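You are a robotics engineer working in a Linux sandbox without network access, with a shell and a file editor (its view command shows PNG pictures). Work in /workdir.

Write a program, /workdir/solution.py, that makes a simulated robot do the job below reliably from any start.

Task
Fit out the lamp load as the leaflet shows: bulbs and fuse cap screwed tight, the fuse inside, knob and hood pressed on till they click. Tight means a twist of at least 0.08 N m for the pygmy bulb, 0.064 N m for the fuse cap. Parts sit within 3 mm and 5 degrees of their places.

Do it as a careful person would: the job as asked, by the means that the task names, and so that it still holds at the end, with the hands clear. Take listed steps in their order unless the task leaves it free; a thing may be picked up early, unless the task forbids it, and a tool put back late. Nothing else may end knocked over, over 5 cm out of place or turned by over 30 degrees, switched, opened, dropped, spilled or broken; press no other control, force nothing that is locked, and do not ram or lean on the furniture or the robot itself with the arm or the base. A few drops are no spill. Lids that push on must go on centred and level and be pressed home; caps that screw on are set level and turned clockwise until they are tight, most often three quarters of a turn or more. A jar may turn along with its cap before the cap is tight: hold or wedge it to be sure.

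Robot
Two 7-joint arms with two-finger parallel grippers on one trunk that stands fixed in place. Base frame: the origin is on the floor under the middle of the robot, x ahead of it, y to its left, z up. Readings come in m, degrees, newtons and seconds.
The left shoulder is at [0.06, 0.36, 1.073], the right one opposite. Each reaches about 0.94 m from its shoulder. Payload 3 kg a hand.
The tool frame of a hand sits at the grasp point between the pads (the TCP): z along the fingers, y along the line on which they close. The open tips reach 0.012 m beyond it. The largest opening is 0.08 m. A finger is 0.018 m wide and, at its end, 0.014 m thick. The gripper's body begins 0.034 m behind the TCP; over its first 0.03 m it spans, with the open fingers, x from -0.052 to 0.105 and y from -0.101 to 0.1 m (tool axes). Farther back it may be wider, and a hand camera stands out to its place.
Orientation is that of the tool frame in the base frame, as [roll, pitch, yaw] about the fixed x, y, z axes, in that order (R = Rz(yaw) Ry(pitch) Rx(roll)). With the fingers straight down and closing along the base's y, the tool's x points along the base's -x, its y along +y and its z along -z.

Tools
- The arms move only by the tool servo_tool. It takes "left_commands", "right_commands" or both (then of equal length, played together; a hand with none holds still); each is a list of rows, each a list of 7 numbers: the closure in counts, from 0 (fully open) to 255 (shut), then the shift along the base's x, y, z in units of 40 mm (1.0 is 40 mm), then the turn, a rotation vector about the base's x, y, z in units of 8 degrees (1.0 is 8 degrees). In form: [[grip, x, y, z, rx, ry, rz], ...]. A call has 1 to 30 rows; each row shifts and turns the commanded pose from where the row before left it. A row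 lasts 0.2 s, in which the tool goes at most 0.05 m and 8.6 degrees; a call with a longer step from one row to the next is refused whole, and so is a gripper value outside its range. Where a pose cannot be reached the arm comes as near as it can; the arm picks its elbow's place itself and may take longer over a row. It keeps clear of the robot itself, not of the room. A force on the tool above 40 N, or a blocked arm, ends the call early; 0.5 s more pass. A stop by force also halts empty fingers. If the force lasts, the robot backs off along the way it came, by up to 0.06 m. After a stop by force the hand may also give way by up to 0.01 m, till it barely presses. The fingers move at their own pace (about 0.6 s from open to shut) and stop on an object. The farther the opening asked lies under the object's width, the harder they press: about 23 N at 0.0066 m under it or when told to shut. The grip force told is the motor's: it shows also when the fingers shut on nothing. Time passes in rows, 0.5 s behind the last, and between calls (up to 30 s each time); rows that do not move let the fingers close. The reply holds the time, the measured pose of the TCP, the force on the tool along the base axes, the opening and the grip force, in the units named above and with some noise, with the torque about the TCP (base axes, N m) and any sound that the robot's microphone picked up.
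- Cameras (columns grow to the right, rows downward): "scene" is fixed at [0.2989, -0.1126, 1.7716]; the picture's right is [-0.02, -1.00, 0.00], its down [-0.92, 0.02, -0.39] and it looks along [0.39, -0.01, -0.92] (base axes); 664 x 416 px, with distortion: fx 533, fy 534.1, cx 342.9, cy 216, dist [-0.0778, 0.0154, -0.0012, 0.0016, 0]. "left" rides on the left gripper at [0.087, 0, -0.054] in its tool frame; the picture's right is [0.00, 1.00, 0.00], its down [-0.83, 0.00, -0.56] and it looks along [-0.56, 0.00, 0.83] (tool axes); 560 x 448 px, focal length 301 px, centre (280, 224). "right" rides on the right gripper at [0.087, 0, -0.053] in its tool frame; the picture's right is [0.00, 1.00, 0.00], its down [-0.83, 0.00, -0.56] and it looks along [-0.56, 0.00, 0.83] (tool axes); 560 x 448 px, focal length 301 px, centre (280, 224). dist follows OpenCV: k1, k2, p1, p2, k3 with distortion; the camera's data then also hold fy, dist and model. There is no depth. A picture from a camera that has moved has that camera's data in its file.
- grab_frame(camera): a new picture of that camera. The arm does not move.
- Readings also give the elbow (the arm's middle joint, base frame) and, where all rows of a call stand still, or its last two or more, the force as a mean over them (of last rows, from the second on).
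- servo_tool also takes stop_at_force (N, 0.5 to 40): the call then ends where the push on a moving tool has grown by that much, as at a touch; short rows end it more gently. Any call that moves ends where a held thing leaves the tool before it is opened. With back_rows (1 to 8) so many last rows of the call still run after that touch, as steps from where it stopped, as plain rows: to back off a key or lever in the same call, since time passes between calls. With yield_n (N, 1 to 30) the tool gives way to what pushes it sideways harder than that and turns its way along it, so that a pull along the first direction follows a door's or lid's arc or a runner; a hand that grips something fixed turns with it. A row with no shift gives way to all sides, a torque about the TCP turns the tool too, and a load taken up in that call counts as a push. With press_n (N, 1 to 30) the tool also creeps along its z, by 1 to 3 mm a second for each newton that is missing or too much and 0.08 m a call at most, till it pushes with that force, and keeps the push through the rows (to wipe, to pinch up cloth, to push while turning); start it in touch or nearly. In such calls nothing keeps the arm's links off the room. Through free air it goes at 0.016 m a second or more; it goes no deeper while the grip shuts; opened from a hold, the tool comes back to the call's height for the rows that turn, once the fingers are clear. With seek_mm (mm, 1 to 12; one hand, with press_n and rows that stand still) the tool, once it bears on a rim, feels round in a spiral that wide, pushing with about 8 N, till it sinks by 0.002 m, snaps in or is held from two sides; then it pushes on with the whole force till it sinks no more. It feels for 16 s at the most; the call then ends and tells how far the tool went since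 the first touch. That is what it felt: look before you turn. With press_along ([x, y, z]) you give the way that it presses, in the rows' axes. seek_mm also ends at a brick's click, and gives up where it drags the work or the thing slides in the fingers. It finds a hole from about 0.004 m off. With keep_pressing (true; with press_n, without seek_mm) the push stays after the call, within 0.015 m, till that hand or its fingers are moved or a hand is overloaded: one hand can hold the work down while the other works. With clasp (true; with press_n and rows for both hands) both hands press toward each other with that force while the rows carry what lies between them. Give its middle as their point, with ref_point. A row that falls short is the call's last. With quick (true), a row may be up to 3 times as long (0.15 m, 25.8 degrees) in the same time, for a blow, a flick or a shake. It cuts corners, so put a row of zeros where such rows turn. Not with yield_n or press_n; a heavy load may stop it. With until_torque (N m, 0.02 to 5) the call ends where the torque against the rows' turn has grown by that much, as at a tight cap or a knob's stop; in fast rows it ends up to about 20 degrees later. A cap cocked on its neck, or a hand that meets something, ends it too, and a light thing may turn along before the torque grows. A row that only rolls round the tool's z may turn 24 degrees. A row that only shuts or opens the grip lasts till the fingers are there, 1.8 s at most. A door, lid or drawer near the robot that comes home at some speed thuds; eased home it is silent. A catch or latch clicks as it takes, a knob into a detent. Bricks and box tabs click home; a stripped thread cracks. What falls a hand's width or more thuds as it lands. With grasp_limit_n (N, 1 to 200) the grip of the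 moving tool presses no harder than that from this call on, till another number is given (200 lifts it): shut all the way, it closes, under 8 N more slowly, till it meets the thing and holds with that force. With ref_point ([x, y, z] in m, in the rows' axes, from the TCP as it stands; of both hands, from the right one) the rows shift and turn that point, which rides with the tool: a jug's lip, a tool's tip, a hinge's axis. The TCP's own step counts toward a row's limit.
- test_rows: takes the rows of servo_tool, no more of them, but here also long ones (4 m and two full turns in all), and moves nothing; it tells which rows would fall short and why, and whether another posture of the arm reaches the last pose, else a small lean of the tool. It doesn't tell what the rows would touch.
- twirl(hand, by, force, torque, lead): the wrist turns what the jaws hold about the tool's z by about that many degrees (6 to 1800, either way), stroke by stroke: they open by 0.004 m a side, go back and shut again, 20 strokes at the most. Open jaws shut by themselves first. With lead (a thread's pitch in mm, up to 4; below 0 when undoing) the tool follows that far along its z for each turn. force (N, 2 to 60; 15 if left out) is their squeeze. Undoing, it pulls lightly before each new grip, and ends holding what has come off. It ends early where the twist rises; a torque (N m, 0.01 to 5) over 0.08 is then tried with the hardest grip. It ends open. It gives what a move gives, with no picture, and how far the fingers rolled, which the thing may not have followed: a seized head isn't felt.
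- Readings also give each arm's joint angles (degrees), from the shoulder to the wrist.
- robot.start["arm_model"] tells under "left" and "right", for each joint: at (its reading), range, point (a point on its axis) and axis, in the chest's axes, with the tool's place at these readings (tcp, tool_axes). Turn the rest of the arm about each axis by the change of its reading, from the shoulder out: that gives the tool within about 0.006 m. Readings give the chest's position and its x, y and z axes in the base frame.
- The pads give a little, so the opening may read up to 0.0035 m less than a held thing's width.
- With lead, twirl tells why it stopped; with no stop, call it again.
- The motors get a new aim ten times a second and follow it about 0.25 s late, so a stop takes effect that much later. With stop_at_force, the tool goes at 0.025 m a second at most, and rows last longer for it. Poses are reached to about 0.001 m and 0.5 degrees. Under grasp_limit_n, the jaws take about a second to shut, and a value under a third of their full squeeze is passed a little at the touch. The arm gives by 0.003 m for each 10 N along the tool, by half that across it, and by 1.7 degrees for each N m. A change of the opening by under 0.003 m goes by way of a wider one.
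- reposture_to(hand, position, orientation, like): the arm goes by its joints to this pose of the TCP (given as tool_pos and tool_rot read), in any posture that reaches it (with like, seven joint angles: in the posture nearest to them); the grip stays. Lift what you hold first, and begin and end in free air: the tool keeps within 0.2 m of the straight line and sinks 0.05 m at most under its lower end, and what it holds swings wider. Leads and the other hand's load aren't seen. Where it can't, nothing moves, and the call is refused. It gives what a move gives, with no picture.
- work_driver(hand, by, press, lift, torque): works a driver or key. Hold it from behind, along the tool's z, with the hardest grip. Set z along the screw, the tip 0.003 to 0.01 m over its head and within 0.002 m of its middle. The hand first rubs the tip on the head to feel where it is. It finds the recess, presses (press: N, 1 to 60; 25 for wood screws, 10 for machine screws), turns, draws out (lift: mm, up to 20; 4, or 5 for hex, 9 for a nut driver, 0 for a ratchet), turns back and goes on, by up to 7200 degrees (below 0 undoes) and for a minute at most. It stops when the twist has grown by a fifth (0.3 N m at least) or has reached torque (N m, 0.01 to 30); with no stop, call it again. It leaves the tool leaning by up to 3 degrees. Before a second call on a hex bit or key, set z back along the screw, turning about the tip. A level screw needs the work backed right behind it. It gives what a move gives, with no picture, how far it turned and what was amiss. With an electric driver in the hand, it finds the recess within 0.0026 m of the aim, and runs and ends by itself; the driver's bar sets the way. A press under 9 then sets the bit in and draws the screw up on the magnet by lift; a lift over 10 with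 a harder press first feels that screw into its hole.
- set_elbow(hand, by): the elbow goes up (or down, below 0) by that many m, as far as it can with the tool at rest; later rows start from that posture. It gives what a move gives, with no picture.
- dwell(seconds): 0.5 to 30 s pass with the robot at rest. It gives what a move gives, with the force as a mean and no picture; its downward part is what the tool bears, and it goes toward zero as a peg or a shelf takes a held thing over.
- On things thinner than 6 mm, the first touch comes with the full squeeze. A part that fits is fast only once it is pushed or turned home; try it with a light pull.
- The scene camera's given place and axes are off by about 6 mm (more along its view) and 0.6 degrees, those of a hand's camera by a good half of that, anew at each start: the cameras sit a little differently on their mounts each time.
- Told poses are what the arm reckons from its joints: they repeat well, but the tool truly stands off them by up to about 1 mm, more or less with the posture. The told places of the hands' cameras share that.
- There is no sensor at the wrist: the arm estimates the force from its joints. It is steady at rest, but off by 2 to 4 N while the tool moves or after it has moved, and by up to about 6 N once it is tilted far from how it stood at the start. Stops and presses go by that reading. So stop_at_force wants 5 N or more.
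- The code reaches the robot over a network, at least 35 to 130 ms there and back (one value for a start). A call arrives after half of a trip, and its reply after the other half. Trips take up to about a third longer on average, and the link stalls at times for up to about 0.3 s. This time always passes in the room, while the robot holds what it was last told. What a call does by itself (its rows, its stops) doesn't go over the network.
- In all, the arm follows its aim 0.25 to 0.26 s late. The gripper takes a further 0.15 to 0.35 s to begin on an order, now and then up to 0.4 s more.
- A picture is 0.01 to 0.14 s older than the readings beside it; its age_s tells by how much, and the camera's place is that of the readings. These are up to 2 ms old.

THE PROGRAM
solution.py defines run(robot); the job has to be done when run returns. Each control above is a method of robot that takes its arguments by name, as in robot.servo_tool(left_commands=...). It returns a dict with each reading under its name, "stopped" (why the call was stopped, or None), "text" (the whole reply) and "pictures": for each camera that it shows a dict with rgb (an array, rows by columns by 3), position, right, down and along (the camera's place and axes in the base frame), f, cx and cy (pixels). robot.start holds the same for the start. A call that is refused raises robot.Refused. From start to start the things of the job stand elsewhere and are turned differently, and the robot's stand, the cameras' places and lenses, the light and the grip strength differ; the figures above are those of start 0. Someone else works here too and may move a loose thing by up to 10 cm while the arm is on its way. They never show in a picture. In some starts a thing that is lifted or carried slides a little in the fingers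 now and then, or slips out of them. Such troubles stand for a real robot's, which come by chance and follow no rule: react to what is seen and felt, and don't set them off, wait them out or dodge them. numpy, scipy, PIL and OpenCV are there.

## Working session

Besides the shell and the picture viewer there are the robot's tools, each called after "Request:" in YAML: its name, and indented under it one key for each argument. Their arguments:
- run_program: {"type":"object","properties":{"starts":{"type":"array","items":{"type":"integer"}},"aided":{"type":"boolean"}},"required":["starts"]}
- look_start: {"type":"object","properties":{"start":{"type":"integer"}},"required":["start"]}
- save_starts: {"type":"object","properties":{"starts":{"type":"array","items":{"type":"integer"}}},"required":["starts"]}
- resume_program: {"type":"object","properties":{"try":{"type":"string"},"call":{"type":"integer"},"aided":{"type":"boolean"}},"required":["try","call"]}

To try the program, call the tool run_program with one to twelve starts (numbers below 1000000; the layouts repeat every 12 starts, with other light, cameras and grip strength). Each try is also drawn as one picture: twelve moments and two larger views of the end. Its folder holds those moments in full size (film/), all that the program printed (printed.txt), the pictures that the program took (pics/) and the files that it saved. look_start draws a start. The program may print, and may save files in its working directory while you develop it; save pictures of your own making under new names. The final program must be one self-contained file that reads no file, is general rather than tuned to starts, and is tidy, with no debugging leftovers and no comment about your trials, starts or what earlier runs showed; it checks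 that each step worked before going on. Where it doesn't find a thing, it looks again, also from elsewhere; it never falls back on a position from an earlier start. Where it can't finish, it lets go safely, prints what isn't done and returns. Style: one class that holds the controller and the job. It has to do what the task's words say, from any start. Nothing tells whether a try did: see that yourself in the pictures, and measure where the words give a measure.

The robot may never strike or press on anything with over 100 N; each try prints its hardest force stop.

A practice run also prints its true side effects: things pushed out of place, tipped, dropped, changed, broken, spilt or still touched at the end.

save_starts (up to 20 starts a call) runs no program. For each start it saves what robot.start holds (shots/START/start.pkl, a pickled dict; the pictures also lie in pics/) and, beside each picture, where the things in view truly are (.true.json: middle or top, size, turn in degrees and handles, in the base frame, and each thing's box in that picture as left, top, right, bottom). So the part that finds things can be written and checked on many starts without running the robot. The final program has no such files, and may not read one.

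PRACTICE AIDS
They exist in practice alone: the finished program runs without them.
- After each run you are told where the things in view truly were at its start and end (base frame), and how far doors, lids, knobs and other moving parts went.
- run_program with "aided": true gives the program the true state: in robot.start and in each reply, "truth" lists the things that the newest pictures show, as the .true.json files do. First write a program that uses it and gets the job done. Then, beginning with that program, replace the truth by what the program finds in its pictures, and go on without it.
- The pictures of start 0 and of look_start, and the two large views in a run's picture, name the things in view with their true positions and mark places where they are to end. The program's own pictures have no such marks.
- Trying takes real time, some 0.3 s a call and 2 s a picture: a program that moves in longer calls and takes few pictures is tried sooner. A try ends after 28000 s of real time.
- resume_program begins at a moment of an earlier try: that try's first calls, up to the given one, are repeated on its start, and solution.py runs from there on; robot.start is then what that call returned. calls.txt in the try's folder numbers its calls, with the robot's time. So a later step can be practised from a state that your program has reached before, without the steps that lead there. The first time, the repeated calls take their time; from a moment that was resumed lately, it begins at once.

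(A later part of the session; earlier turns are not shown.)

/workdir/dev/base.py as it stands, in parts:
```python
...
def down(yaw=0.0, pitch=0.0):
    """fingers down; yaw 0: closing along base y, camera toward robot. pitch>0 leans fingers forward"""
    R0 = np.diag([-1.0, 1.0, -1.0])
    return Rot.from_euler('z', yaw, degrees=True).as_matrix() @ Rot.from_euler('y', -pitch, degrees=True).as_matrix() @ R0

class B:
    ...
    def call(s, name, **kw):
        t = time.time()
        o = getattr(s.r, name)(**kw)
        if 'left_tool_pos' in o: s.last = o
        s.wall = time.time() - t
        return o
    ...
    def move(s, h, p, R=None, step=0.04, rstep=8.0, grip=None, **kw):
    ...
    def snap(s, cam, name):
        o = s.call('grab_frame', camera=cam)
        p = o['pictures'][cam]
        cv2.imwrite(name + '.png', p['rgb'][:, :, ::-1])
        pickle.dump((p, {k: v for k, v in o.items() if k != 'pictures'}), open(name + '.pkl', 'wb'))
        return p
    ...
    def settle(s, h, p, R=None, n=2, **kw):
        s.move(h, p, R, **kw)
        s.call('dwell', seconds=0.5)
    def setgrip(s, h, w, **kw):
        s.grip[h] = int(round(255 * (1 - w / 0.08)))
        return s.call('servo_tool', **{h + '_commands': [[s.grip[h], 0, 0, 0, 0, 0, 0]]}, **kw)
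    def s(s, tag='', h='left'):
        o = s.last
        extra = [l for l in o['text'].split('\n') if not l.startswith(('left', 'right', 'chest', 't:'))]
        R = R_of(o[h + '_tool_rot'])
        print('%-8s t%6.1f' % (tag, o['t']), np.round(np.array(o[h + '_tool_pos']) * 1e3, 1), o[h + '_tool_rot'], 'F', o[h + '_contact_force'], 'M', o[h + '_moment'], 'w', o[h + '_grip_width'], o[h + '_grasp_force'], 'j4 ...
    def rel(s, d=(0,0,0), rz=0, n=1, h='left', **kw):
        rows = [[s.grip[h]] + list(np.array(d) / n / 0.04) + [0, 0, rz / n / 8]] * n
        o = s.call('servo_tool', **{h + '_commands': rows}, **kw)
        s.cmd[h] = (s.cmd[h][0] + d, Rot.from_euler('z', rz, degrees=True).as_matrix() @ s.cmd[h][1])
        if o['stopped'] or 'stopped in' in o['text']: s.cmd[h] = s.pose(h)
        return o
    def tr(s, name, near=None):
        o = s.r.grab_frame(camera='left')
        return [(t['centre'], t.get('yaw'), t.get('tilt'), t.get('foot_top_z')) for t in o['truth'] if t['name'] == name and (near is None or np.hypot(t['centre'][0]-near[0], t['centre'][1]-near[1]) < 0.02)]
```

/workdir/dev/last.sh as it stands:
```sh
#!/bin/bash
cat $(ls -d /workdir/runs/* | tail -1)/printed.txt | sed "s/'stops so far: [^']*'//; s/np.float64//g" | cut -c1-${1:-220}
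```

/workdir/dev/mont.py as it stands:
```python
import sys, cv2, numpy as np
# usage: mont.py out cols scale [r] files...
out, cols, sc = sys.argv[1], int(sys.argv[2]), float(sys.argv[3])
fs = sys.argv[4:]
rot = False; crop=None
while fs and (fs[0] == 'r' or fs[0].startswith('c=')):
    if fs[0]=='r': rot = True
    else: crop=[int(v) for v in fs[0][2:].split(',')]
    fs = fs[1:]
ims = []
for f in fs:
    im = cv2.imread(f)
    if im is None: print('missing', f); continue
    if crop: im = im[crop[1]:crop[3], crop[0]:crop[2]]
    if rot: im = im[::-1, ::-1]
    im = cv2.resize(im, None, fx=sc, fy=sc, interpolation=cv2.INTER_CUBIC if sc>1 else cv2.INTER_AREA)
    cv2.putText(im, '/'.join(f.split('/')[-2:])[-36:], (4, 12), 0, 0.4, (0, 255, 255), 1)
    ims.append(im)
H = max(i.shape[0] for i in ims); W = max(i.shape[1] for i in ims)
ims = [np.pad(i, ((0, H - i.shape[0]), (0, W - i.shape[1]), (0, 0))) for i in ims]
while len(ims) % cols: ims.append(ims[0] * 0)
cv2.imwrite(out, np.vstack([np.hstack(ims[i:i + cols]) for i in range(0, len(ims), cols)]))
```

```bash
cd /workdir; dev/last.sh 260; cd $(ls -d runs/* | tail -1);  python3 ../../dev/mont.py /tmp/a.png 4 0.85 r f[0-6].png c[0-6].png
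```

```text
back     t 218.1 [817.1  16.5 834.6] [179.9, 20.0, -162.1] F [-0.7, 1.7, -1.7] M [-0.23, -0.11, -0.07] w 0.033 0.0 j4 54.9 [] None
shut     t 219.2 [816.9  16.5 834.6] [179.9, 20.0, -162.2] F [0.4, 1.0, -1.4] M [-0.15, 0.05, -0.04] w 0.0248 22.6 j4 54.9 [] None
turn     t 220.7 [817.   16.5 834.6] [-180.0, 20.3, 178.2] F [2.1, -0.5, 0.4] M [-0.06, 0.26, 0.21] w 0.0248 23.0 j4 62.1 [] None
turn     t 222.0 [817.2  16.3 834.7] [-180.0, 20.0, 158.1] F [3.3, 0.2, -1.3] M [-0.17, 0.2, 0.17] w 0.0252 22.8 j4 63.9 [] None
turn     t 223.4 [817.   16.2 834.7] [-180.0, 20.1, 138.2] F [2.6, -0.5, 0.3] M [-0.11, 0.28, 0.3] w 0.0252 23.1 j4 62.7 [] None
turn     t 224.7 [816.8  16.2 834.8] [179.9, 20.2, 118.5] F [-1.8, -4.2, 1.1] M [0.13, 0.08, 0.5] w 0.0248 22.8 j4 57.5 [] None
[([0.817, 0.016, 0.816], 70.0, 0, [0.789, 0.843])]
above    t 234.6 [837.  225.  814.6] [179.9, 24.9, 134.8] F [0.9, -0.2, -1.0] M [-0.09, 0.1, -0.02] w 0.0197 0.0 j4 80.0 [] None
at       t 238.1 [837.6 225.5 775.6] [179.9, 24.9, 134.8] F [2.1, 0.3, -1.3] M [-0.09, 0.26, 0.02] w 0.0197 0.1 j4 77.3 [] None
shut     t 240.2 [837.5 225.4 775.6] [179.9, 24.9, 134.8] F [2.0, 0.4, -0.7] M [-0.07, 0.26, 0.02] w 0.0058 11.9 j4 77.3 [] None
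lift     t 242.8 [837.2 225.7 875.6] [-180.0, 24.9, 134.8] F [2.2, 0.5, -3.3] M [-0.19, 0.21, -0.05] w 0.0058 11.5 j4 82.2 [] None
over     t 247.7 [766.6 119.  831.9] [180.0, 24.7, 159.8] F [0.5, 2.5, 0.5] M [-0.25, 0.1, -0.18] w 0.0058 11.9 j4 97.7 [] None
down     t 249.2 [766.6 119.1 827.4] [180.0, 24.7, 159.8] F [2.0, 2.3, -1.5] M [-0.3, 0.11, -0.19] w 0.0058 12.3 j4 97.5 [] None
down     t 250.5 [765.6 119.4 824.3] [-179.9, 24.6, 159.8] F [-0.2, -0.6, -0.4] M [-0.3, 0.04, -0.12] w 0.0058 11.4 j4 97.5 [] None
down     t 251.8 [766.  118.9 819.8] [180.0, 24.6, 159.8] F [-2.3, 0.2, 1.3] M [-0.25, 0.17, -0.05] w 0.0058 11.9 j4 97.2 [] None
down     t 253.2 [765.8 119.  815.8] [180.0, 24.6, 159.8] F [0.4, -0.5, 0.8] M [-0.11, 0.15, 0.03] w 0.0058 11.9 j4 97.1 [] None
down     t 254.5 [765.8 119.  812.2] [180.0, 24.6, 159.8] F [-3.6, -0.7, 1.1] M [-0.14, 0.07, 0.04] w 0.0058 11.7 j4 96.8 [] None
down     t 255.8 [765.6 119.1 812. ] [180.0, 24.6, 159.8] F [-0.5, -0.4, 0.4] M [-0.06, 0.09, 0.02] w 0.0058 12.0 j4 96.9 ['stopped in row 4 (left hand): the force on the tool changed by as much as was asked; the commanded p'] stopped in row 4 (le
[([0.766, 0.118, 0.797], -62.0, 1, [0.781, 0.813])]
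[([0.766, 0.118, 0.795], -62.0, 0, [0.779, 0.811])]
at       t 266.6 [681.9  76.5 764.2] [179.9, 15.3, -179.8] F [1.1, 1.2, -1.1] M [-0.19, 0.0, 0.07] w 0.0398 0.0 j4 103.8 [] None
shut     t 268.4 [681.8  76.6 764.1] [179.9, 15.3, -179.8] F [1.1, 0.9, -0.7] M [-0.17, 0.03, 0.09] w 0.0238 11.1 j4 103.8 [] None
lift     t 270.8 [681.3  77.2 853.8] [179.9, 15.2, -179.8] F [0.9, -0.7, -1.4] M [-0.11, 0.08, 0.04] w 0.0235 11.5 j4 107.5 [] None
over     t 273.8 [766.4 119.2 835.4] [-179.9, 15.3, -175.1] F [0.8, -0.2, 1.0] M [-0.07, 0.12, 0.15] w 0.0235 11.6 j4 89.8 [] None
down     t 275.2 [766.3 119.3 831.6] [-179.9, 15.3, -175.1] F [0.3, 0.7, 0.8] M [-0.15, 0.07, 0.1] w 0.0235 11.6 j4 89.7 [] None
down     t 276.6 [766.4 119.  827.9] [-179.9, 15.3, -175.1] F [1.1, 1.8, 0.9] M [-0.27, 0.13, 0.11] w 0.0235 11.3 j4 89.6 [] None
down     t 277.9 [766.3 119.2 824. ] [-179.9, 15.3, -175.1] F [1.6, 1.9, -0.7] M [-0.23, 0.14, 0.09] w 0.0235 11.2 j4 89.5 [] None
down     t 279.3 [766.2 119.  819.9] [-179.9, 15.3, -175.1] F [1.1, -0.4, -0.7] M [0.03, 0.06, 0.16] w 0.0235 11.2 j4 89.3 [] None
down     t 280.6 [766.6 118.8 815.8] [-179.9, 15.3, -175.1] F [1.1, 0.7, -0.2] M [-0.15, 0.07, 0.08] w 0.0235 11.1 j4 89.1 [] None
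down     t 281.8 [766.4 118.7 814.5] [-179.9, 15.3, -175.1] F [1.2, 0.7, 1.0] M [-0.17, 0.13, 0.1] w 0.0235 10.9 j4 89.1 ['stopped in row 3 (left hand): the force on the tool changed by as much as was asked; the commanded p'] stopped in row 3 (le
[([0.766, 0.118, 0.804], -90.0, 0, [0.79, 0.817])] []
turn     t 283.3 [766.3 118.5 814.4] [-179.9, 15.3, 165.2] F [1.7, -0.5, -0.7] M [-0.28, 0.24, 0.06] w 0.0235 11.2 j4 90.3 [] None
turn     t 284.6 [766.3 118.4 814.3] [-179.8, 15.3, 145.0] F [1.7, -0.4, 1.0] M [-0.1, 0.31, 0.03] w 0.0235 11.7 j4 89.7 [] None
turn     t 286.0 [766.2 118.3 814.2] [-179.8, 15.0, 125.3] F [2.3, -0.1, -2.6] M [-0.21, 0.3, 0.06] w 0.0235 11.1 j4 87.2 [] None
[([0.766, 0.118, 0.804], -150.0, 0, [0.79, 0.817])]
turn     t 292.3 [766.5 118.5 814.7] [180.0, 15.2, 164.9] F [-1.1, 0.3, 0.2] M [-0.13, -0.04, -0.04] w 0.0235 11.0 j4 90.2 [] None
turn     t 293.6 [766.5 118.3 814.6] [-179.9, 15.2, 145.1] F [0.5, 0.1, 0.3] M [-0.2, 0.09, 0.07] w 0.0235 11.2 j4 89.7 [] None
turn     t 295.0 [766.4 118.2 814.5] [-179.8, 15.2, 125.3] F [0.1, -3.8, -2.1] M [-0.13, 0.14, 0.1] w 0.0235 11.7 j4 87.3 [] None
[([0.766, 0.118, 0.803], 151.0, 0, [0.79, 0.817])]
turn     t 301.5 [766.6 118.4 815.2] [-179.9, 15.4, 165.1] F [1.1, -0.4, 2.9] M [-0.14, 0.18, -0.03] w 0.0231 11.7 j4 90.2 [] None
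turn     t 302.9 [766.7 118.  815.2] [-179.9, 15.4, 145.1] F [4.3, -2.7, -0.4] M [-0.06, 0.28, 0.02] w 0.0231 12.2 j4 89.7 [] None
turn     t 304.2 [766.4 117.8 815.1] [-179.8, 15.4, 125.2] F [2.3, -2.6, 1.8] M [-0.06, 0.2, -0.02] w 0.0231 11.1 j4 87.4 [] None
[([0.766, 0.118, 0.803], 91.0, 0, [0.79, 0.817])]
turn     t 311.2 [766.6 118.4 813.6] [-180.0, 15.1, 165.1] F [2.1, -2.8, -0.1] M [-0.11, 0.11, 0.11] w 0.0235 11.7 j4 89.9 [] None
turn     t 312.6 [766.5 118.2 813.5] [179.9, 15.2, 145.2] F [2.7, -3.0, 0.7] M [-0.13, 0.09, -0.06] w 0.0235 11.0 j4 89.6 [] None
turn     t 313.9 [766.2 118.  813.4] [179.8, 15.2, 125.2] F [4.1, -5.4, -0.3] M [-0.11, 0.26, 0.02] w 0.0235 12.0 j4 87.5 [] None
[([0.766, 0.118, 0.803], 30.0, 0, [0.789, 0.816])]
turn     t 321.3 [766.4 118.4 815.1] [179.9, 15.1, 165.1] F [0.1, 0.4, 0.7] M [-0.12, -0.08, -0.01] w 0.0235 11.2 j4 90.1 [] None
turn     t 322.6 [766.3 118.2 815. ] [-179.9, 15.1, 145.0] F [1.3, -3.2, 0.2] M [-0.09, 0.08, 0.15] w 0.0235 10.7 j4 89.5 [] None
turn     t 324.0 [766.4 117.9 814.9] [-179.8, 15.1, 125.4] F [-0.4, -2.8, -0.8] M [-0.13, 0.08, 0.03] w 0.0235 11.0 j4 87.3 [] None
[([0.766, 0.118, 0.803], -29.0, 0, [0.789, 0.816])]
turn     t 330.2 [767.  118.5 814.8] [-179.8, 15.3, 165.0] F [-0.2, -1.3, -0.9] M [-0.04, 0.02, 0.08] w 0.0231 10.3 j4 90.1 [] None
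turn     t 331.6 [766.9 118.1 814.7] [-179.8, 15.3, 145.1] F [0.3, -3.2, 0.2] M [-0.04, 0.08, 0.03] w 0.0231 10.9 j4 89.6 [] None
turn     t 332.9 [766.6 118.  814.5] [-179.8, 15.3, 125.3] F [0.2, -0.6, -0.8] M [-0.29, 0.01, 0.0] w 0.0231 9.8 j4 87.3 [] None
[([0.766, 0.118, 0.802], -89.0, 0, [0.789, 0.816])]
turn     t 339.4 [766.6 118.4 814.8] [-180.0, 15.1, 165.1] F [2.0, 1.1, -0.3] M [-0.39, 0.29, -0.02] w 0.0235 10.9 j4 90.1 [] None
turn     t 340.7 [766.1 118.1 814.5] [-180.0, 15.1, 145.2] F [0.9, 0.2, -0.5] M [-0.24, 0.05, 0.1] w 0.0235 11.3 j4 89.5 [] None
turn     t 342.0 [766.  118.  814.4] [180.0, 15.2, 125.1] F [2.2, -3.0, 0.1] M [-0.18, 0.29, 0.04] w 0.0235 10.8 j4 87.4 [] None
[([0.766, 0.118, 0.802], -149.0, 0, [0.789, 0.816])]
turn     t 348.1 [767.2 118.4 814.9] [179.9, 15.4, 165.1] F [1.0, -0.2, -1.0] M [-0.1, 0.16, -0.02] w 0.0235 11.7 j4 90.2 [] None
turn     t 349.4 [767.  118.  814.8] [-179.9, 15.1, 145.1] F [3.7, -2.2, 1.1] M [-0.18, 0.41, -0.06] w 0.0235 11.3 j4 89.4 [] None
turn     t 350.8 [766.5 117.4 814.5] [-179.8, 15.2, 125.0] F [0.6, -2.5, -1.2] M [-0.12, 0.22, 0.04] w 0.0235 11.6 j4 87.1 [] None
[([0.766, 0.118, 0.802], 151.0, 0, [0.788, 0.815])]
turn     t 357.1 [766.6 118.3 814.7] [-179.7, 15.0, 165.1] F [1.6, 1.2, -2.0] M [-0.35, 0.18, 0.0] w 0.0231 11.3 j4 90.1 [] None
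turn     t 358.4 [766.4 118.2 815. ] [-179.7, 15.2, 144.9] F [2.1, -2.2, -0.3] M [-0.1, 0.19, 0.06] w 0.0231 10.8 j4 89.6 [] None
turn     t 359.8 [766.2 118.  814.9] [-179.8, 15.2, 125.3] F [0.1, -2.4, -1.0] M [-0.13, 0.06, 0.04] w 0.0231 10.9 j4 87.3 [] None
[([0.766, 0.118, 0.802], 92.0, 0, [0.788, 0.815])]
turn     t 365.8 [766.8 118.3 815.1] [-179.9, 15.4, 165.2] F [0.6, 0.6, -0.7] M [-0.24, 0.0, -0.04] w 0.0235 11.3 j4 90.2 [] None
turn     t 367.2 [766.7 118.  815.1] [-179.8, 15.4, 145.3] F [3.2, -3.2, -1.4] M [-0.08, 0.23, -0.07] w 0.0235 10.6 j4 89.7 [] None
turn     t 368.5 [766.4 117.7 815. ] [-179.9, 15.3, 125.1] F [0.8, -3.7, -1.0] M [0.03, 0.08, 0.12] w 0.0238 10.4 j4 87.3 [] None
[([0.766, 0.118, 0.801], 31.0, 0, [0.788, 0.815])]
turn     t 374.6 [767.1 118.2 815.2] [179.9, 15.2, 164.9] F [1.5, -0.6, -1.4] M [0.04, 0.07, -0.06] w 0.0235 11.1 j4 89.9 [] None
turn     t 375.9 [767.  117.9 814.9] [-180.0, 15.3, 145.1] F [1.9, -2.1, -1.4] M [-0.18, 0.17, 0.04] w 0.0235 11.7 j4 89.6 [] None
turn     t 377.2 [766.7 117.6 814.8] [180.0, 15.3, 125.2] F [2.2, -2.3, 0.0] M [-0.16, 0.28, 0.02] w 0.0235 11.4 j4 87.3 [] None
[([0.766, 0.118, 0.801], -29.0, 0, [0.788, 0.815])]
turn     t 383.7 [766.2 118.5 815.3] [-180.0, 15.2, 164.9] F [0.2, 1.1, 1.5] M [-0.19, 0.13, -0.08] w 0.0231 11.2 j4 90.2 [] None
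turn     t 385.0 [766.1 118.3 815.3] [-180.0, 15.1, 145.0] F [2.4, -1.2, 1.4] M [0.0, 0.18, 0.08] w 0.0231 11.6 j4 89.7 [] None
turn     t 386.4 [765.9 118.3 815.2] [180.0, 15.1, 125.1] F [1.3, 0.7, 0.1] M [-0.24, 0.36, 0.15] w 0.0231 10.9 j4 87.4 [] None
[([0.766, 0.118, 0.801], -88.0, 0, [0.787, 0.814])]
```

View /tmp/a.png

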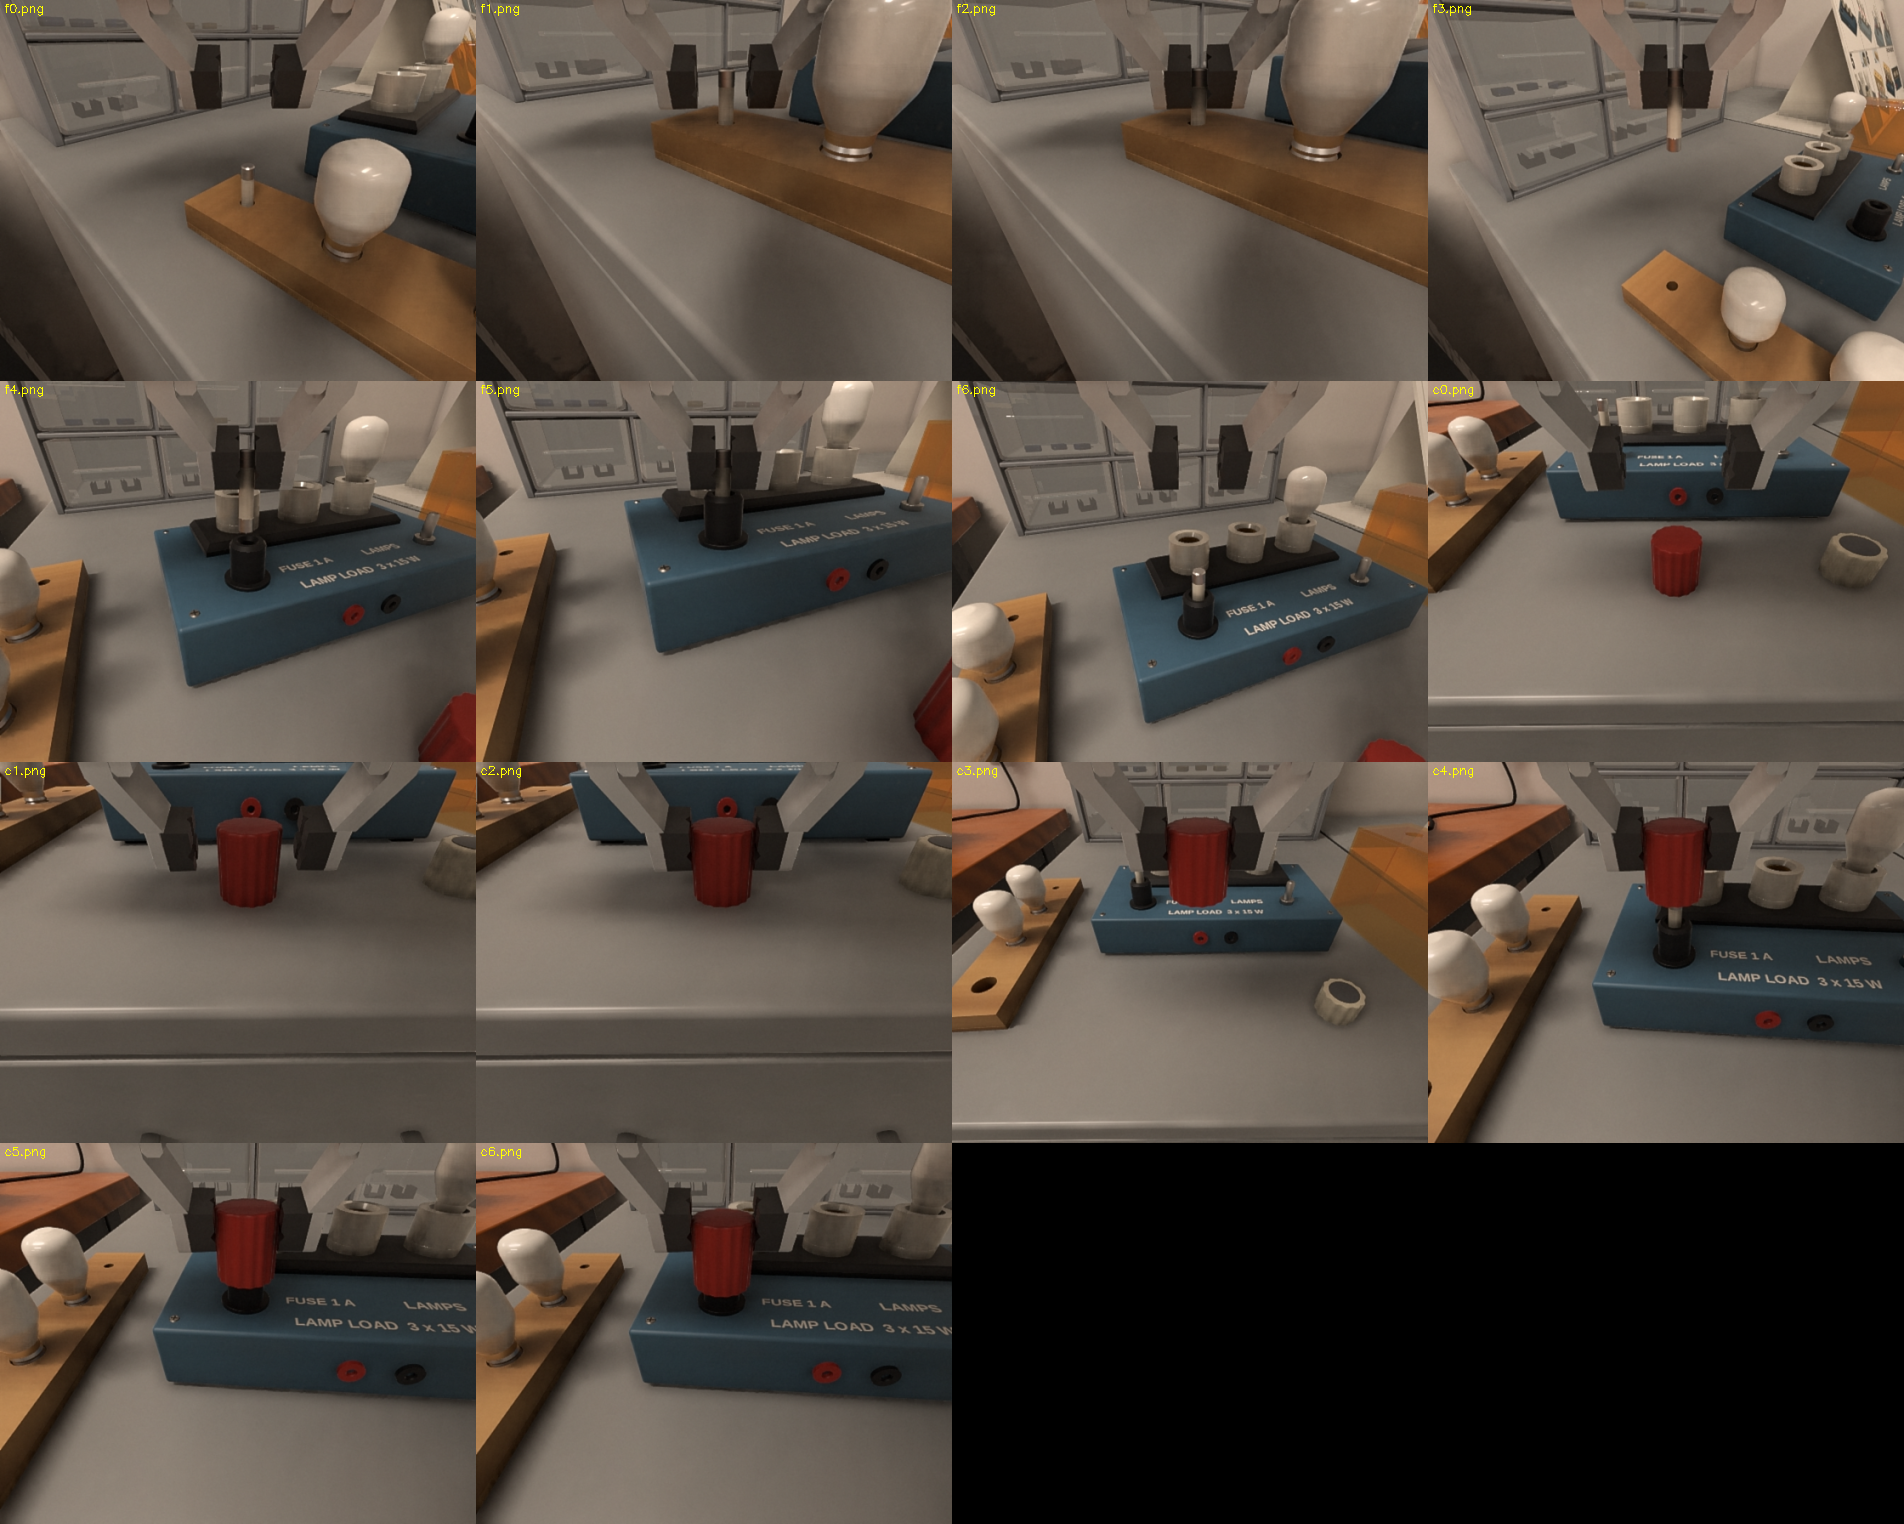

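```bash
cd /workdir; cat dev/base.py > solution.py; cat >> solution.py <<'EOF'

def run(robot):
    b = B(robot); h = 'left'; b.grip[h] = 255
    g = int(255 * (1 - 0.033 / 0.08))
    for j in range(1):
        b.rel((0,0,-0.002), -60, 8)
    for k in range(6):
        rows = [[g,0,0,0,0,0,0]] + [[g,0,0,0,0,0,1.0]] * 8 + [[255,0,0,0,0,0,0]] + [[255,0,0,0,0,0,-1.0]] * 8
        b.call('servo_tool', left_commands=rows); b.s('stroke'); print(b.wall)
        print(b.tr('fuse cap'))
    b.setgrip(h, 0.04)
    b.rel((0,0,0.06), 0, 3)
    off = np.array([0.0, 0.0, 0])
    P = np.array([0.687, -0.016, 0.757]) + off
    R = down(-60, 15)
    b.move(h, P + [0,0,0.12], R); b.settle(h, P + [0,0,0.05], R); b.s('above'); b.snap(h, 'k0')
    b.settle(h, P, R, step=0.005, stop_at_force=8); b.s('at'); b.snap(h, 'k1')
    b.setgrip(h, 0, grasp_limit_n=200); b.s('shut'); b.snap(h, 'k2')
    b.move(h, P + [0,0,0.1], R, step=0.01); b.s('lift'); b.snap(h, 'k3')
    K = np.array([0.7955 - 0.0295, 0.0603 - 0.0582, 0.795])
    R = down(-10, 12)
    b.move(h, K + [0,0,0.06], R); b.settle(h, K + [0,0,0.024], R); b.s('over'); b.snap(h, 'k4')
    for i in range(14):
        b.rel((0,0,-0.004 if i < 3 else -0.0015), 0, 2, stop_at_force=25); b.s('down')
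        if 'stopped in' in b.last['text'] or 'click' in b.last['text'] or b.last['left_contact_force'][2] > 25: break
    print(b.last['text']); print(list(b.last))
    b.snap(h, 'k5'); print(b.tr('cream knob'))
    b.setgrip(h, 0.036); b.rel((0,0,0.08), 0, 5); b.snap(h, 'k6'); print(b.tr('cream knob'))
    # hood
    a = np.radians(11)
    P = np.array([0.751, -0.106, 0.81]) - 0.01 * np.array([np.cos(a), np.sin(a), 0])
    R = down(11, 33)
    b.setgrip(h, 0.08)
    b.move(h, P + [0,0,0.1], R); b.settle(h, P + [0,0,0.05], R); b.s('above'); b.snap(h, 'h0')
    b.settle(h, P, R, step=0.005, stop_at_force=8); b.s('at'); b.snap(h, 'h1')
    b.setgrip(h, 0, grasp_limit_n=200); b.s('shut'); b.snap(h, 'h2')
    b.move(h, P + [0,0,0.115], R, step=0.01); b.s('lift'); b.snap(h, 'h3'); print(b.tr('amber hood'))
    Q = np.array([0.7955 + 0.0215, 0.0603 + 0.01, 0.777 + 0.07])
    R = down(-90, 33)
    b.settle(h, Q + [0,0,0.078], R); b.s('over'); b.snap(h, 'h4'); print(b.tr('amber hood'))
    b.settle(h, Q + [0,0,0.012], R, step=0.005, stop_at_force=8); b.s('over'); b.snap(h, 'h5'); print(b.tr('amber hood'))
    for i in range(14):
        b.rel((0,0,-0.0015), 0, 2, stop_at_force=25); b.s('down')
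        if 'stopped in' in b.last['text'] or 'click' in b.last['text'] or b.last['left_contact_force'][2] > 30: break
    b.snap(h, 'h6'); print(b.tr('amber hood'))
    b.setgrip(h, 0.075); b.rel((0,0,0.08), 0, 5); b.snap(h, 'h7'); print(b.tr('amber hood'))
EOF
tail -2 runs/008_start0/calls.txt
```

```text
308 391.1 s servo_tool
309 391.1 s grab_frame
```

Request:
resume_program:
  try: "runs/008_start0"
  call: 308
  aided: true

```text
start 0: the program ran to its end; ended at 502 s after 91 calls; force stops 0; side effects: none; picture: runs/009_start0/film.png
truly, at the start (base frame, m): slim fuse middle [0.837, 0.224, 0.76], turned -88.0 degrees; pygmy bulb middle [0.696, 0.217, 0.771], turned -88.0 degrees; pygmy bulb middle [0.743, 0.219, 0.771], turned -88.0 degrees; pygmy bulb middle [0.79, 0.221, 0.771], turned -88.0 degrees; fuse cap middle [0.681, 0.076, 0.753], turned -95.0 degrees; cream knob middle [0.687, -0.016, 0.749], turned -91.0 degrees; amber hood middle [0.751, -0.106, 0.78], turned 11.0 degrees; soldering iron middle [0.66, 0.5, 0.802], turned 0.0 degrees; iron cord middle [0.658, 0.429, 0.767]; iron rest middle [0.671, 0.5, 0.789], turned -90.0 degrees; bulb rack middle [0.766, 0.22, 0.748], turned -88.0 degrees
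truly, at the end (base frame, m): pygmy bulb middle [0.815, 0.017, 0.816], turned 70.0 degrees; pygmy bulb middle [0.745, 0.22, 0.771], turned -87.0 degrees; pygmy bulb middle [0.792, 0.223, 0.771], turned -86.0 degrees; fuse cap middle [0.765, 0.12, 0.801], turned -91.0 degrees; cream knob middle [0.764, 0.004, 0.79], turned -41.0 degrees; amber hood middle [0.815, 0.061, 0.817], turned -90.0 degrees; lamp load case middle [0.793, 0.061, 0.772], turned -91.0 degrees; bulb rack middle [0.767, 0.221, 0.748], turned -87.0 degrees; film capacitor middle [1.083, 0.092, 0.923], turned -126.0 degrees; film capacitor middle [1.083, 0.03, 0.923], turned -98.0 degrees; film capacitor middle [1.083, 0.09, 0.839], turned -99.0 degrees; film capacitor middle [1.095, 0.061, 0.923], turned -112.0 degrees; film capacitor middle [1.083, 0.028, 0.839], turned -71.0 degrees; film capacitor middle [1.083, 0.159, 0.923], turned -89.0 degrees; film capacitor middle [1.084, -0.037, 0.923], turned -135.0 degrees; film capacitor middle [1.095, 0.059, 0.839], turned -85.0 degrees
truly, parts that move: top drawer unit drawer slides from 0 (shut) to 485 (open) mm: 0 at the start, 0 to 0 on the way, 0 at the end; middle left parts cabinet drawer slides from 0 (shut) to 125 (open) mm: 0 at the start, 0 to 0 on the way, 0 at the end; top left parts cabinet drawer slides from 0 (shut) to 125 (open) mm: 0 at the start, 0 to 0 on the way, 0 at the end; temperature dial turns from 0 (shut) to 240 (open) degrees: 0 at the start, 0 to 0 on the way, 0 at the end; middle drawer unit drawer slides from 0 (shut) to 485 (open) mm: 0 at the start, 0 to 0 on the way, 0 at the end
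 0.08, 0.07] w 0.053 23.3 j4 65.2 [] None
lift     t 476.0 [ 741.5 -107.1  924.5] [-180.0, 32.9, -168.7] F [-0.1, 0.2, 0.7] M [-0.06, 0.13, 0.13] w 0.053 23.6 j4 69.8 [] None
[([0.751, -0.106, 0.895], 11.0, 0, [0.855, 0.935])]
over     t 480.3 [816.2  70.9 925. ] [180.0, 32.9, 90.3] F [0.2, -0.1, -0.1] M [-0.03, 0.05, 0.07] w 0.053 22.9 j4 60.3 [] None
[([0.816, 0.061, 0.895], -90.0, 0, [0.855, 0.935])]
over     t 484.8 [816.5  70.5 859.2] [180.0, 32.9, 90.3] F [0.1, -1.2, -0.8] M [0.01, 0.19, 0.05] w 0.053 22.7 j4 59.1 [] None
[([0.817, 0.06, 0.829], -90.0, 0, [0.789, 0.869])]
down     t 485.9 [816.6  70.4 857.9] [180.0, 32.9, 90.3] F [1.4, -0.6, 0.3] M [0.05, 0.32, -0.05] w 0.053 23.3 j4 59.0 [] None
down     t 486.9 [816.6  70.6 855.9] [180.0, 32.9, 90.3] F [0.4, -0.1, -1.7] M [-0.12, 0.29, 0.02] w 0.053 22.9 j4 58.9 [] None
down     t 487.8 [816.7  70.5 854.1] [180.0, 32.9, 90.3] F [0.6, 0.1, -2.0] M [-0.16, 0.32, 0.02] w 0.053 22.7 j4 58.9 [] None
down     t 488.7 [816.5  70.3 853. ] [180.0, 32.9, 90.3] F [-0.5, -0.8, -2.0] M [-0.1, 0.25, 0.02] w 0.053 22.6 j4 58.8 [] None
down     t 489.7 [816.1  70.2 852.1] [-179.8, 33.0, 90.2] F [-0.6, -1.4, -0.1] M [-0.05, 0.34, -0.06] w 0.053 23.3 j4 58.6 [] None
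down     t 490.6 [816.   70.8 850.8] [-179.6, 33.2, 90.2] F [-0.9, -0.4, 1.3] M [-0.24, 0.57, -0.21] w 0.053 22.4 j4 58.2 [] None
down     t 491.6 [816.1  71.  850.5] [-179.4, 33.2, 90.2] F [-1.5, -1.2, 3.6] M [-0.13, 0.59, -0.24] w 0.053 22.9 j4 57.8 [] None
down     t 492.5 [816.2  71.5 849.1] [-179.4, 33.3, 90.1] F [-3.1, -0.4, 3.2] M [-0.22, 0.52, -0.2] w 0.053 23.4 j4 57.8 [] None
down     t 493.5 [815.3  71.1 847.3] [179.9, 32.7, 89.7] F [-5.8, 1.8, 5.0] M [0.13, 0.43, -0.22] w 0.053 22.3 j4 58.7 ['heard: snap'] None
down     t 494.4 [815.3  71.1 847.3] [179.9, 32.7, 89.7] F [-3.2, -0.4, 7.2] M [0.15, 0.49, -0.36] w 0.053 22.9 j4 58.8 [] None
down     t 495.4 [815.3  71.1 847.3] [179.9, 32.8, 89.7] F [-3.4, -0.6, 9.4] M [0.2, 0.53, -0.34] w 0.053 23.0 j4 58.7 [] None
down     t 496.3 [815.4  71.1 847.3] [179.9, 32.8, 89.7] F [-4.6, -0.7, 12.8] M [0.2, 0.62, -0.29] w 0.053 23.0 j4 58.7 [] None
down     t 497.2 [815.4  71.1 847.3] [179.9, 32.8, 89.7] F [-5.4, -0.5, 14.4] M [0.21, 0.62, -0.36] w 0.053 22.4 j4 58.7 [] None
down     t 498.2 [815.4  71.1 847.3] [179.9, 32.9, 89.7] F [-7.1, -0.1, 17.4] M [0.14, 0.67, -0.31] w 0.053 23.0 j4 58.6 [] None
[([0.815, 0.061, 0.817], -90.0, 0, [0.777, 0.857])]
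[([0.815, 0.061, 0.817], -90.0, 0, [0.777, 0.857])]
```

```bash
cd /workdir; dev/last.sh 260 | grep -v '^right\|^chest'; cd $(ls -d runs/* | tail -1);  python3 ../../dev/mont.py /tmp/a.png 4 0.85 r k[0-6].png h[0-7].png
```

```text
stroke   t 398.6 [766.6 117.7 813.2] [180.0, 15.5, 125.3] F [0.9, -4.4, 1.0] M [0.14, 0.12, 0.2] w 0.0231 11.2 j4 87.4 [] None
4.386816024780273
[([0.766, 0.119, 0.801], -90.0, 0, [0.787, 0.814])]
stroke   t 404.1 [766.7 117.6 813.5] [179.9, 15.3, 125.2] F [2.2, -3.4, 2.2] M [-0.09, 0.39, 0.08] w 0.0235 10.7 j4 87.2 [] None
5.095606803894043
[([0.766, 0.119, 0.801], -90.0, 0, [0.787, 0.814])]
stroke   t 409.6 [766.4 117.8 813.3] [179.9, 15.4, 124.9] F [1.6, -1.5, -0.6] M [-0.08, 0.18, 0.05] w 0.0235 10.3 j4 87.4 [] None
4.73646879196167
[([0.765, 0.119, 0.801], -90.0, 0, [0.787, 0.814])]
stroke   t 414.9 [766.8 117.4 813.2] [179.9, 15.2, 125.3] F [0.1, -2.1, 0.2] M [-0.08, 0.15, 0.15] w 0.0235 10.6 j4 87.2 [] None
4.23635458946228
[([0.765, 0.119, 0.801], -91.0, 0, [0.787, 0.814])]
stroke   t 420.8 [766.5 117.9 813.2] [180.0, 15.1, 125.2] F [2.4, 0.3, -0.1] M [-0.29, 0.36, -0.01] w 0.0235 9.8 j4 87.2 [] None
4.387009859085083
[([0.765, 0.12, 0.801], -91.0, 0, [0.787, 0.814])]
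stroke   t 426.5 [766.6 117.5 812.9] [180.0, 15.2, 124.9] F [1.0, -1.9, -1.1] M [-0.11, 0.21, 0.06] w 0.0231 10.0 j4 87.2 [] None
4.4982850551605225
[([0.765, 0.12, 0.801], -91.0, 0, [0.787, 0.814])]
above    t 432.1 [686.9 -15.3 807. ] [179.7, 15.0, 120.3] F [1.6, -0.6, -0.5] M [-0.02, 0.24, 0.05] w 0.0401 0.1 j4 92.8 [] None
at       t 436.0 [687.1 -15.4 757.2] [179.7, 15.0, 120.3] F [1.7, 1.0, 0.5] M [-0.09, 0.27, 0.08] w 0.0401 0.0 j4 90.0 [] None
shut     t 437.2 [687.  -15.4 757.1] [179.8, 15.0, 120.3] F [1.7, 1.2, 0.4] M [-0.11, 0.26, 0.08] w 0.0241 22.9 j4 90.0 [] None
lift     t 439.8 [686.7 -15.4 858.4] [179.7, 15.0, 120.3] F [0.3, -0.4, -0.9] M [-0.12, 0.08, 0.0] w 0.0241 22.8 j4 94.3 [] None
over     t 443.8 [766.    2.4 819.7] [179.7, 12.1, 170.1] F [0.9, 0.2, 1.2] M [-0.09, 0.13, 0.07] w 0.0241 23.0 j4 70.7 [] None
down     t 444.8 [765.9   2.3 815.6] [179.7, 12.1, 170.0] F [0.7, -0.1, 0.4] M [-0.05, 0.13, 0.08] w 0.0241 23.4 j4 70.5 [] None
down     t 445.7 [765.8   2.3 811.6] [179.7, 12.1, 170.1] F [0.5, -0.7, 1.4] M [0.02, 0.12, 0.11] w 0.0241 22.4 j4 70.4 [] None
down     t 446.7 [765.8   2.6 810.6] [179.6, 12.1, 170.1] F [-1.2, -0.1, 6.3] M [0.17, 0.23, 0.14] w 0.0241 23.4 j4 70.3 [] None
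down     t 447.7 [765.9   3.1 809.5] [179.6, 12.1, 170.0] F [-3.7, 0.6, 7.5] M [0.1, 0.13, 0.12] w 0.0241 23.1 j4 70.2 [] None
down     t 448.7 [765.2   3.3 804.2] [179.6, 12.0, 170.1] F [-1.9, 1.6, 2.7] M [0.12, 0.18, 0.09] w 0.0241 23.2 j4 70.1 [] None
down     t 449.6 [765.4   3.3 803.5] [179.6, 12.0, 170.1] F [-2.7, 2.5, 4.2] M [0.04, 0.22, 0.09] w 0.0241 23.0 j4 70.0 [] None
down     t 450.6 [765.3   3.3 802.1] [179.6, 12.0, 170.0] F [-3.8, 2.7, 4.0] M [0.02, 0.16, 0.09] w 0.0241 22.7 j4 70.0 [] None
down     t 451.5 [765.2   3.3 800.8] [179.6, 12.0, 170.1] F [-4.1, 3.1, 3.9] M [0.02, 0.16, 0.09] w 0.0241 23.0 j4 70.0 [] None
down     t 452.4 [765.3   3.3 800. ] [179.6, 12.1, 170.1] F [-5.0, 4.5, 5.4] M [-0.08, 0.15, 0.04] w 0.0241 23.0 j4 70.0 [] None
down     t 453.4 [765.    3.4 799.1] [179.6, 12.1, 170.1] F [-4.9, 4.7, 7.0] M [-0.07, 0.22, 0.03] w 0.0241 23.1 j4 70.0 [] None
down     t 454.3 [765.    3.4 798.5] [179.6, 12.1, 170.1] F [-5.8, 4.9, 7.5] M [-0.03, 0.17, 0.01] w 0.0241 22.8 j4 70.1 [] None
down     t 455.3 [764.9   3.4 798. ] [179.6, 12.3, 170.1] F [-7.8, 5.4, 10.6] M [-0.02, 0.1, 0.05] w 0.0241 23.3 j4 70.2 [] None
down     t 456.2 [764.9   3.4 798. ] [179.6, 12.3, 170.1] F [-8.5, 6.2, 12.6] M [-0.04, 0.13, 0.04] w 0.0241 22.7 j4 70.2 [] None
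down     t 457.2 [765.    3.4 797.8] [179.7, 12.3, 170.1] F [-10.2, 7.1, 14.9] M [-0.04, 0.11, 0.03] w 0.0241 22.8 j4 70.2 [] None
t: 457.2
left_tool_pos: [0.765, 0.0034, 0.7978]
left_tool_rot: [179.7, 12.3, 170.1]
left_contact_force: [-10.2, 7.1, 14.9]
left_moment: [-0.04, 0.11, 0.03]
left_grip_width: 0.0241
left_grasp_force: 22.8
left_joint angles: [29.6, 59.4, -3.2, 70.2, -2.3, 38.9, 20.0]
left_elbow: [0.3348, 0.2089, 1.1631]
left joints allow a turn about the tool's z of: [250.0, -110.0]
stops so far: 2, the hardest at 40 N
['stopped', 'text', 't', 'left_tool_pos', 'left_tool_rot', 'left_contact_force', 'left_moment', 'left_grip_width', 'left_grasp_force', 'left_joint angles', 'left_elbow', 'right_tool_pos', 'right_tool_rot', 'right_contact_force', 'right_moment', 'right_grip_wid
[([0.764, 0.003, 0.79], -40.0, 7, [0.779, 0.801])]
[([0.764, 0.004, 0.79], -41.0, 0, [0.781, 0.799])]
above    t 467.2 [ 741.3 -107.6  859.4] [-180.0, 32.9, -168.8] F [2.3, -0.7, -0.2] M [-0.02, 0.21, 0.1] w 0.0796 0.1 j4 68.3 [] None
at       t 471.1 [ 741.2 -107.6  809.8] [-180.0, 32.9, -168.7] F [0.4, -0.3, 1.5] M [0.03, 0.18, 0.09] w 0.0796 0.1 j4 65.2 [] None
shut     t 473.0 [ 741.3 -107.7  809.8] [-179.9, 32.9, -168.7] F [0.7, 0.3, 1.6] M [0.08, 0.08, 0.07] w 0.053 23.3 j4 65.2 [] None
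lift     t 476.0 [ 741.5 -107.1  924.5] [-180.0, 32.9, -168.7] F [-0.1, 0.2, 0.7] M [-0.06, 0.13, 0.13] w 0.053 23.6 j4 69.8 [] None
[([0.751, -0.106, 0.895], 11.0, 0, [0.855, 0.935])]
over     t 480.3 [816.2  70.9 925. ] [180.0, 32.9, 90.3] F [0.2, -0.1, -0.1] M [-0.03, 0.05, 0.07] w 0.053 22.9 j4 60.3 [] None
[([0.816, 0.061, 0.895], -90.0, 0, [0.855, 0.935])]
over     t 484.8 [816.5  70.5 859.2] [180.0, 32.9, 90.3] F [0.1, -1.2, -0.8] M [0.01, 0.19, 0.05] w 0.053 22.7 j4 59.1 [] None
[([0.817, 0.06, 0.829], -90.0, 0, [0.789, 0.869])]
down     t 485.9 [816.6  70.4 857.9] [180.0, 32.9, 90.3] F [1.4, -0.6, 0.3] M [0.05, 0.32, -0.05] w 0.053 23.3 j4 59.0 [] None
down     t 486.9 [816.6  70.6 855.9] [180.0, 32.9, 90.3] F [0.4, -0.1, -1.7] M [-0.12, 0.29, 0.02] w 0.053 22.9 j4 58.9 [] None
down     t 487.8 [816.7  70.5 854.1] [180.0, 32.9, 90.3] F [0.6, 0.1, -2.0] M [-0.16, 0.32, 0.02] w 0.053 22.7 j4 58.9 [] None
down     t 488.7 [816.5  70.3 853. ] [180.0, 32.9, 90.3] F [-0.5, -0.8, -2.0] M [-0.1, 0.25, 0.02] w 0.053 22.6 j4 58.8 [] None
down     t 489.7 [816.1  70.2 852.1] [-179.8, 33.0, 90.2] F [-0.6, -1.4, -0.1] M [-0.05, 0.34, -0.06] w 0.053 23.3 j4 58.6 [] None
down     t 490.6 [816.   70.8 850.8] [-179.6, 33.2, 90.2] F [-0.9, -0.4, 1.3] M [-0.24, 0.57, -0.21] w 0.053 22.4 j4 58.2 [] None
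down     t 491.6 [816.1  71.  850.5] [-179.4, 33.2, 90.2] F [-1.5, -1.2, 3.6] M [-0.13, 0.59, -0.24] w 0.053 22.9 j4 57.8 [] None
down     t 492.5 [816.2  71.5 849.1] [-179.4, 33.3, 90.1] F [-3.1, -0.4, 3.2] M [-0.22, 0.52, -0.2] w 0.053 23.4 j4 57.8 [] None
down     t 493.5 [815.3  71.1 847.3] [179.9, 32.7, 89.7] F [-5.8, 1.8, 5.0] M [0.13, 0.43, -0.22] w 0.053 22.3 j4 58.7 ['heard: snap'] None
down     t 494.4 [815.3  71.1 847.3] [179.9, 32.7, 89.7] F [-3.2, -0.4, 7.2] M [0.15, 0.49, -0.36] w 0.053 22.9 j4 58.8 [] None
down     t 495.4 [815.3  71.1 847.3] [179.9, 32.8, 89.7] F [-3.4, -0.6, 9.4] M [0.2, 0.53, -0.34] w 0.053 23.0 j4 58.7 [] None
down     t 496.3 [815.4  71.1 847.3] [179.9, 32.8, 89.7] F [-4.6, -0.7, 12.8] M [0.2, 0.62, -0.29] w 0.053 23.0 j4 58.7 [] None
down     t 497.2 [815.4  71.1 847.3] [179.9, 32.8, 89.7] F [-5.4, -0.5, 14.4] M [0.21, 0.62, -0.36] w 0.053 22.4 j4 58.7 [] None
down     t 498.2 [815.4  71.1 847.3] [179.9, 32.9, 89.7] F [-7.1, -0.1, 17.4] M [0.14, 0.67, -0.31] w 0.053 23.0 j4 58.6 [] None
[([0.815, 0.061, 0.817], -90.0, 0, [0.777, 0.857])]
[([0.815, 0.061, 0.817], -90.0, 0, [0.777, 0.857])]
```

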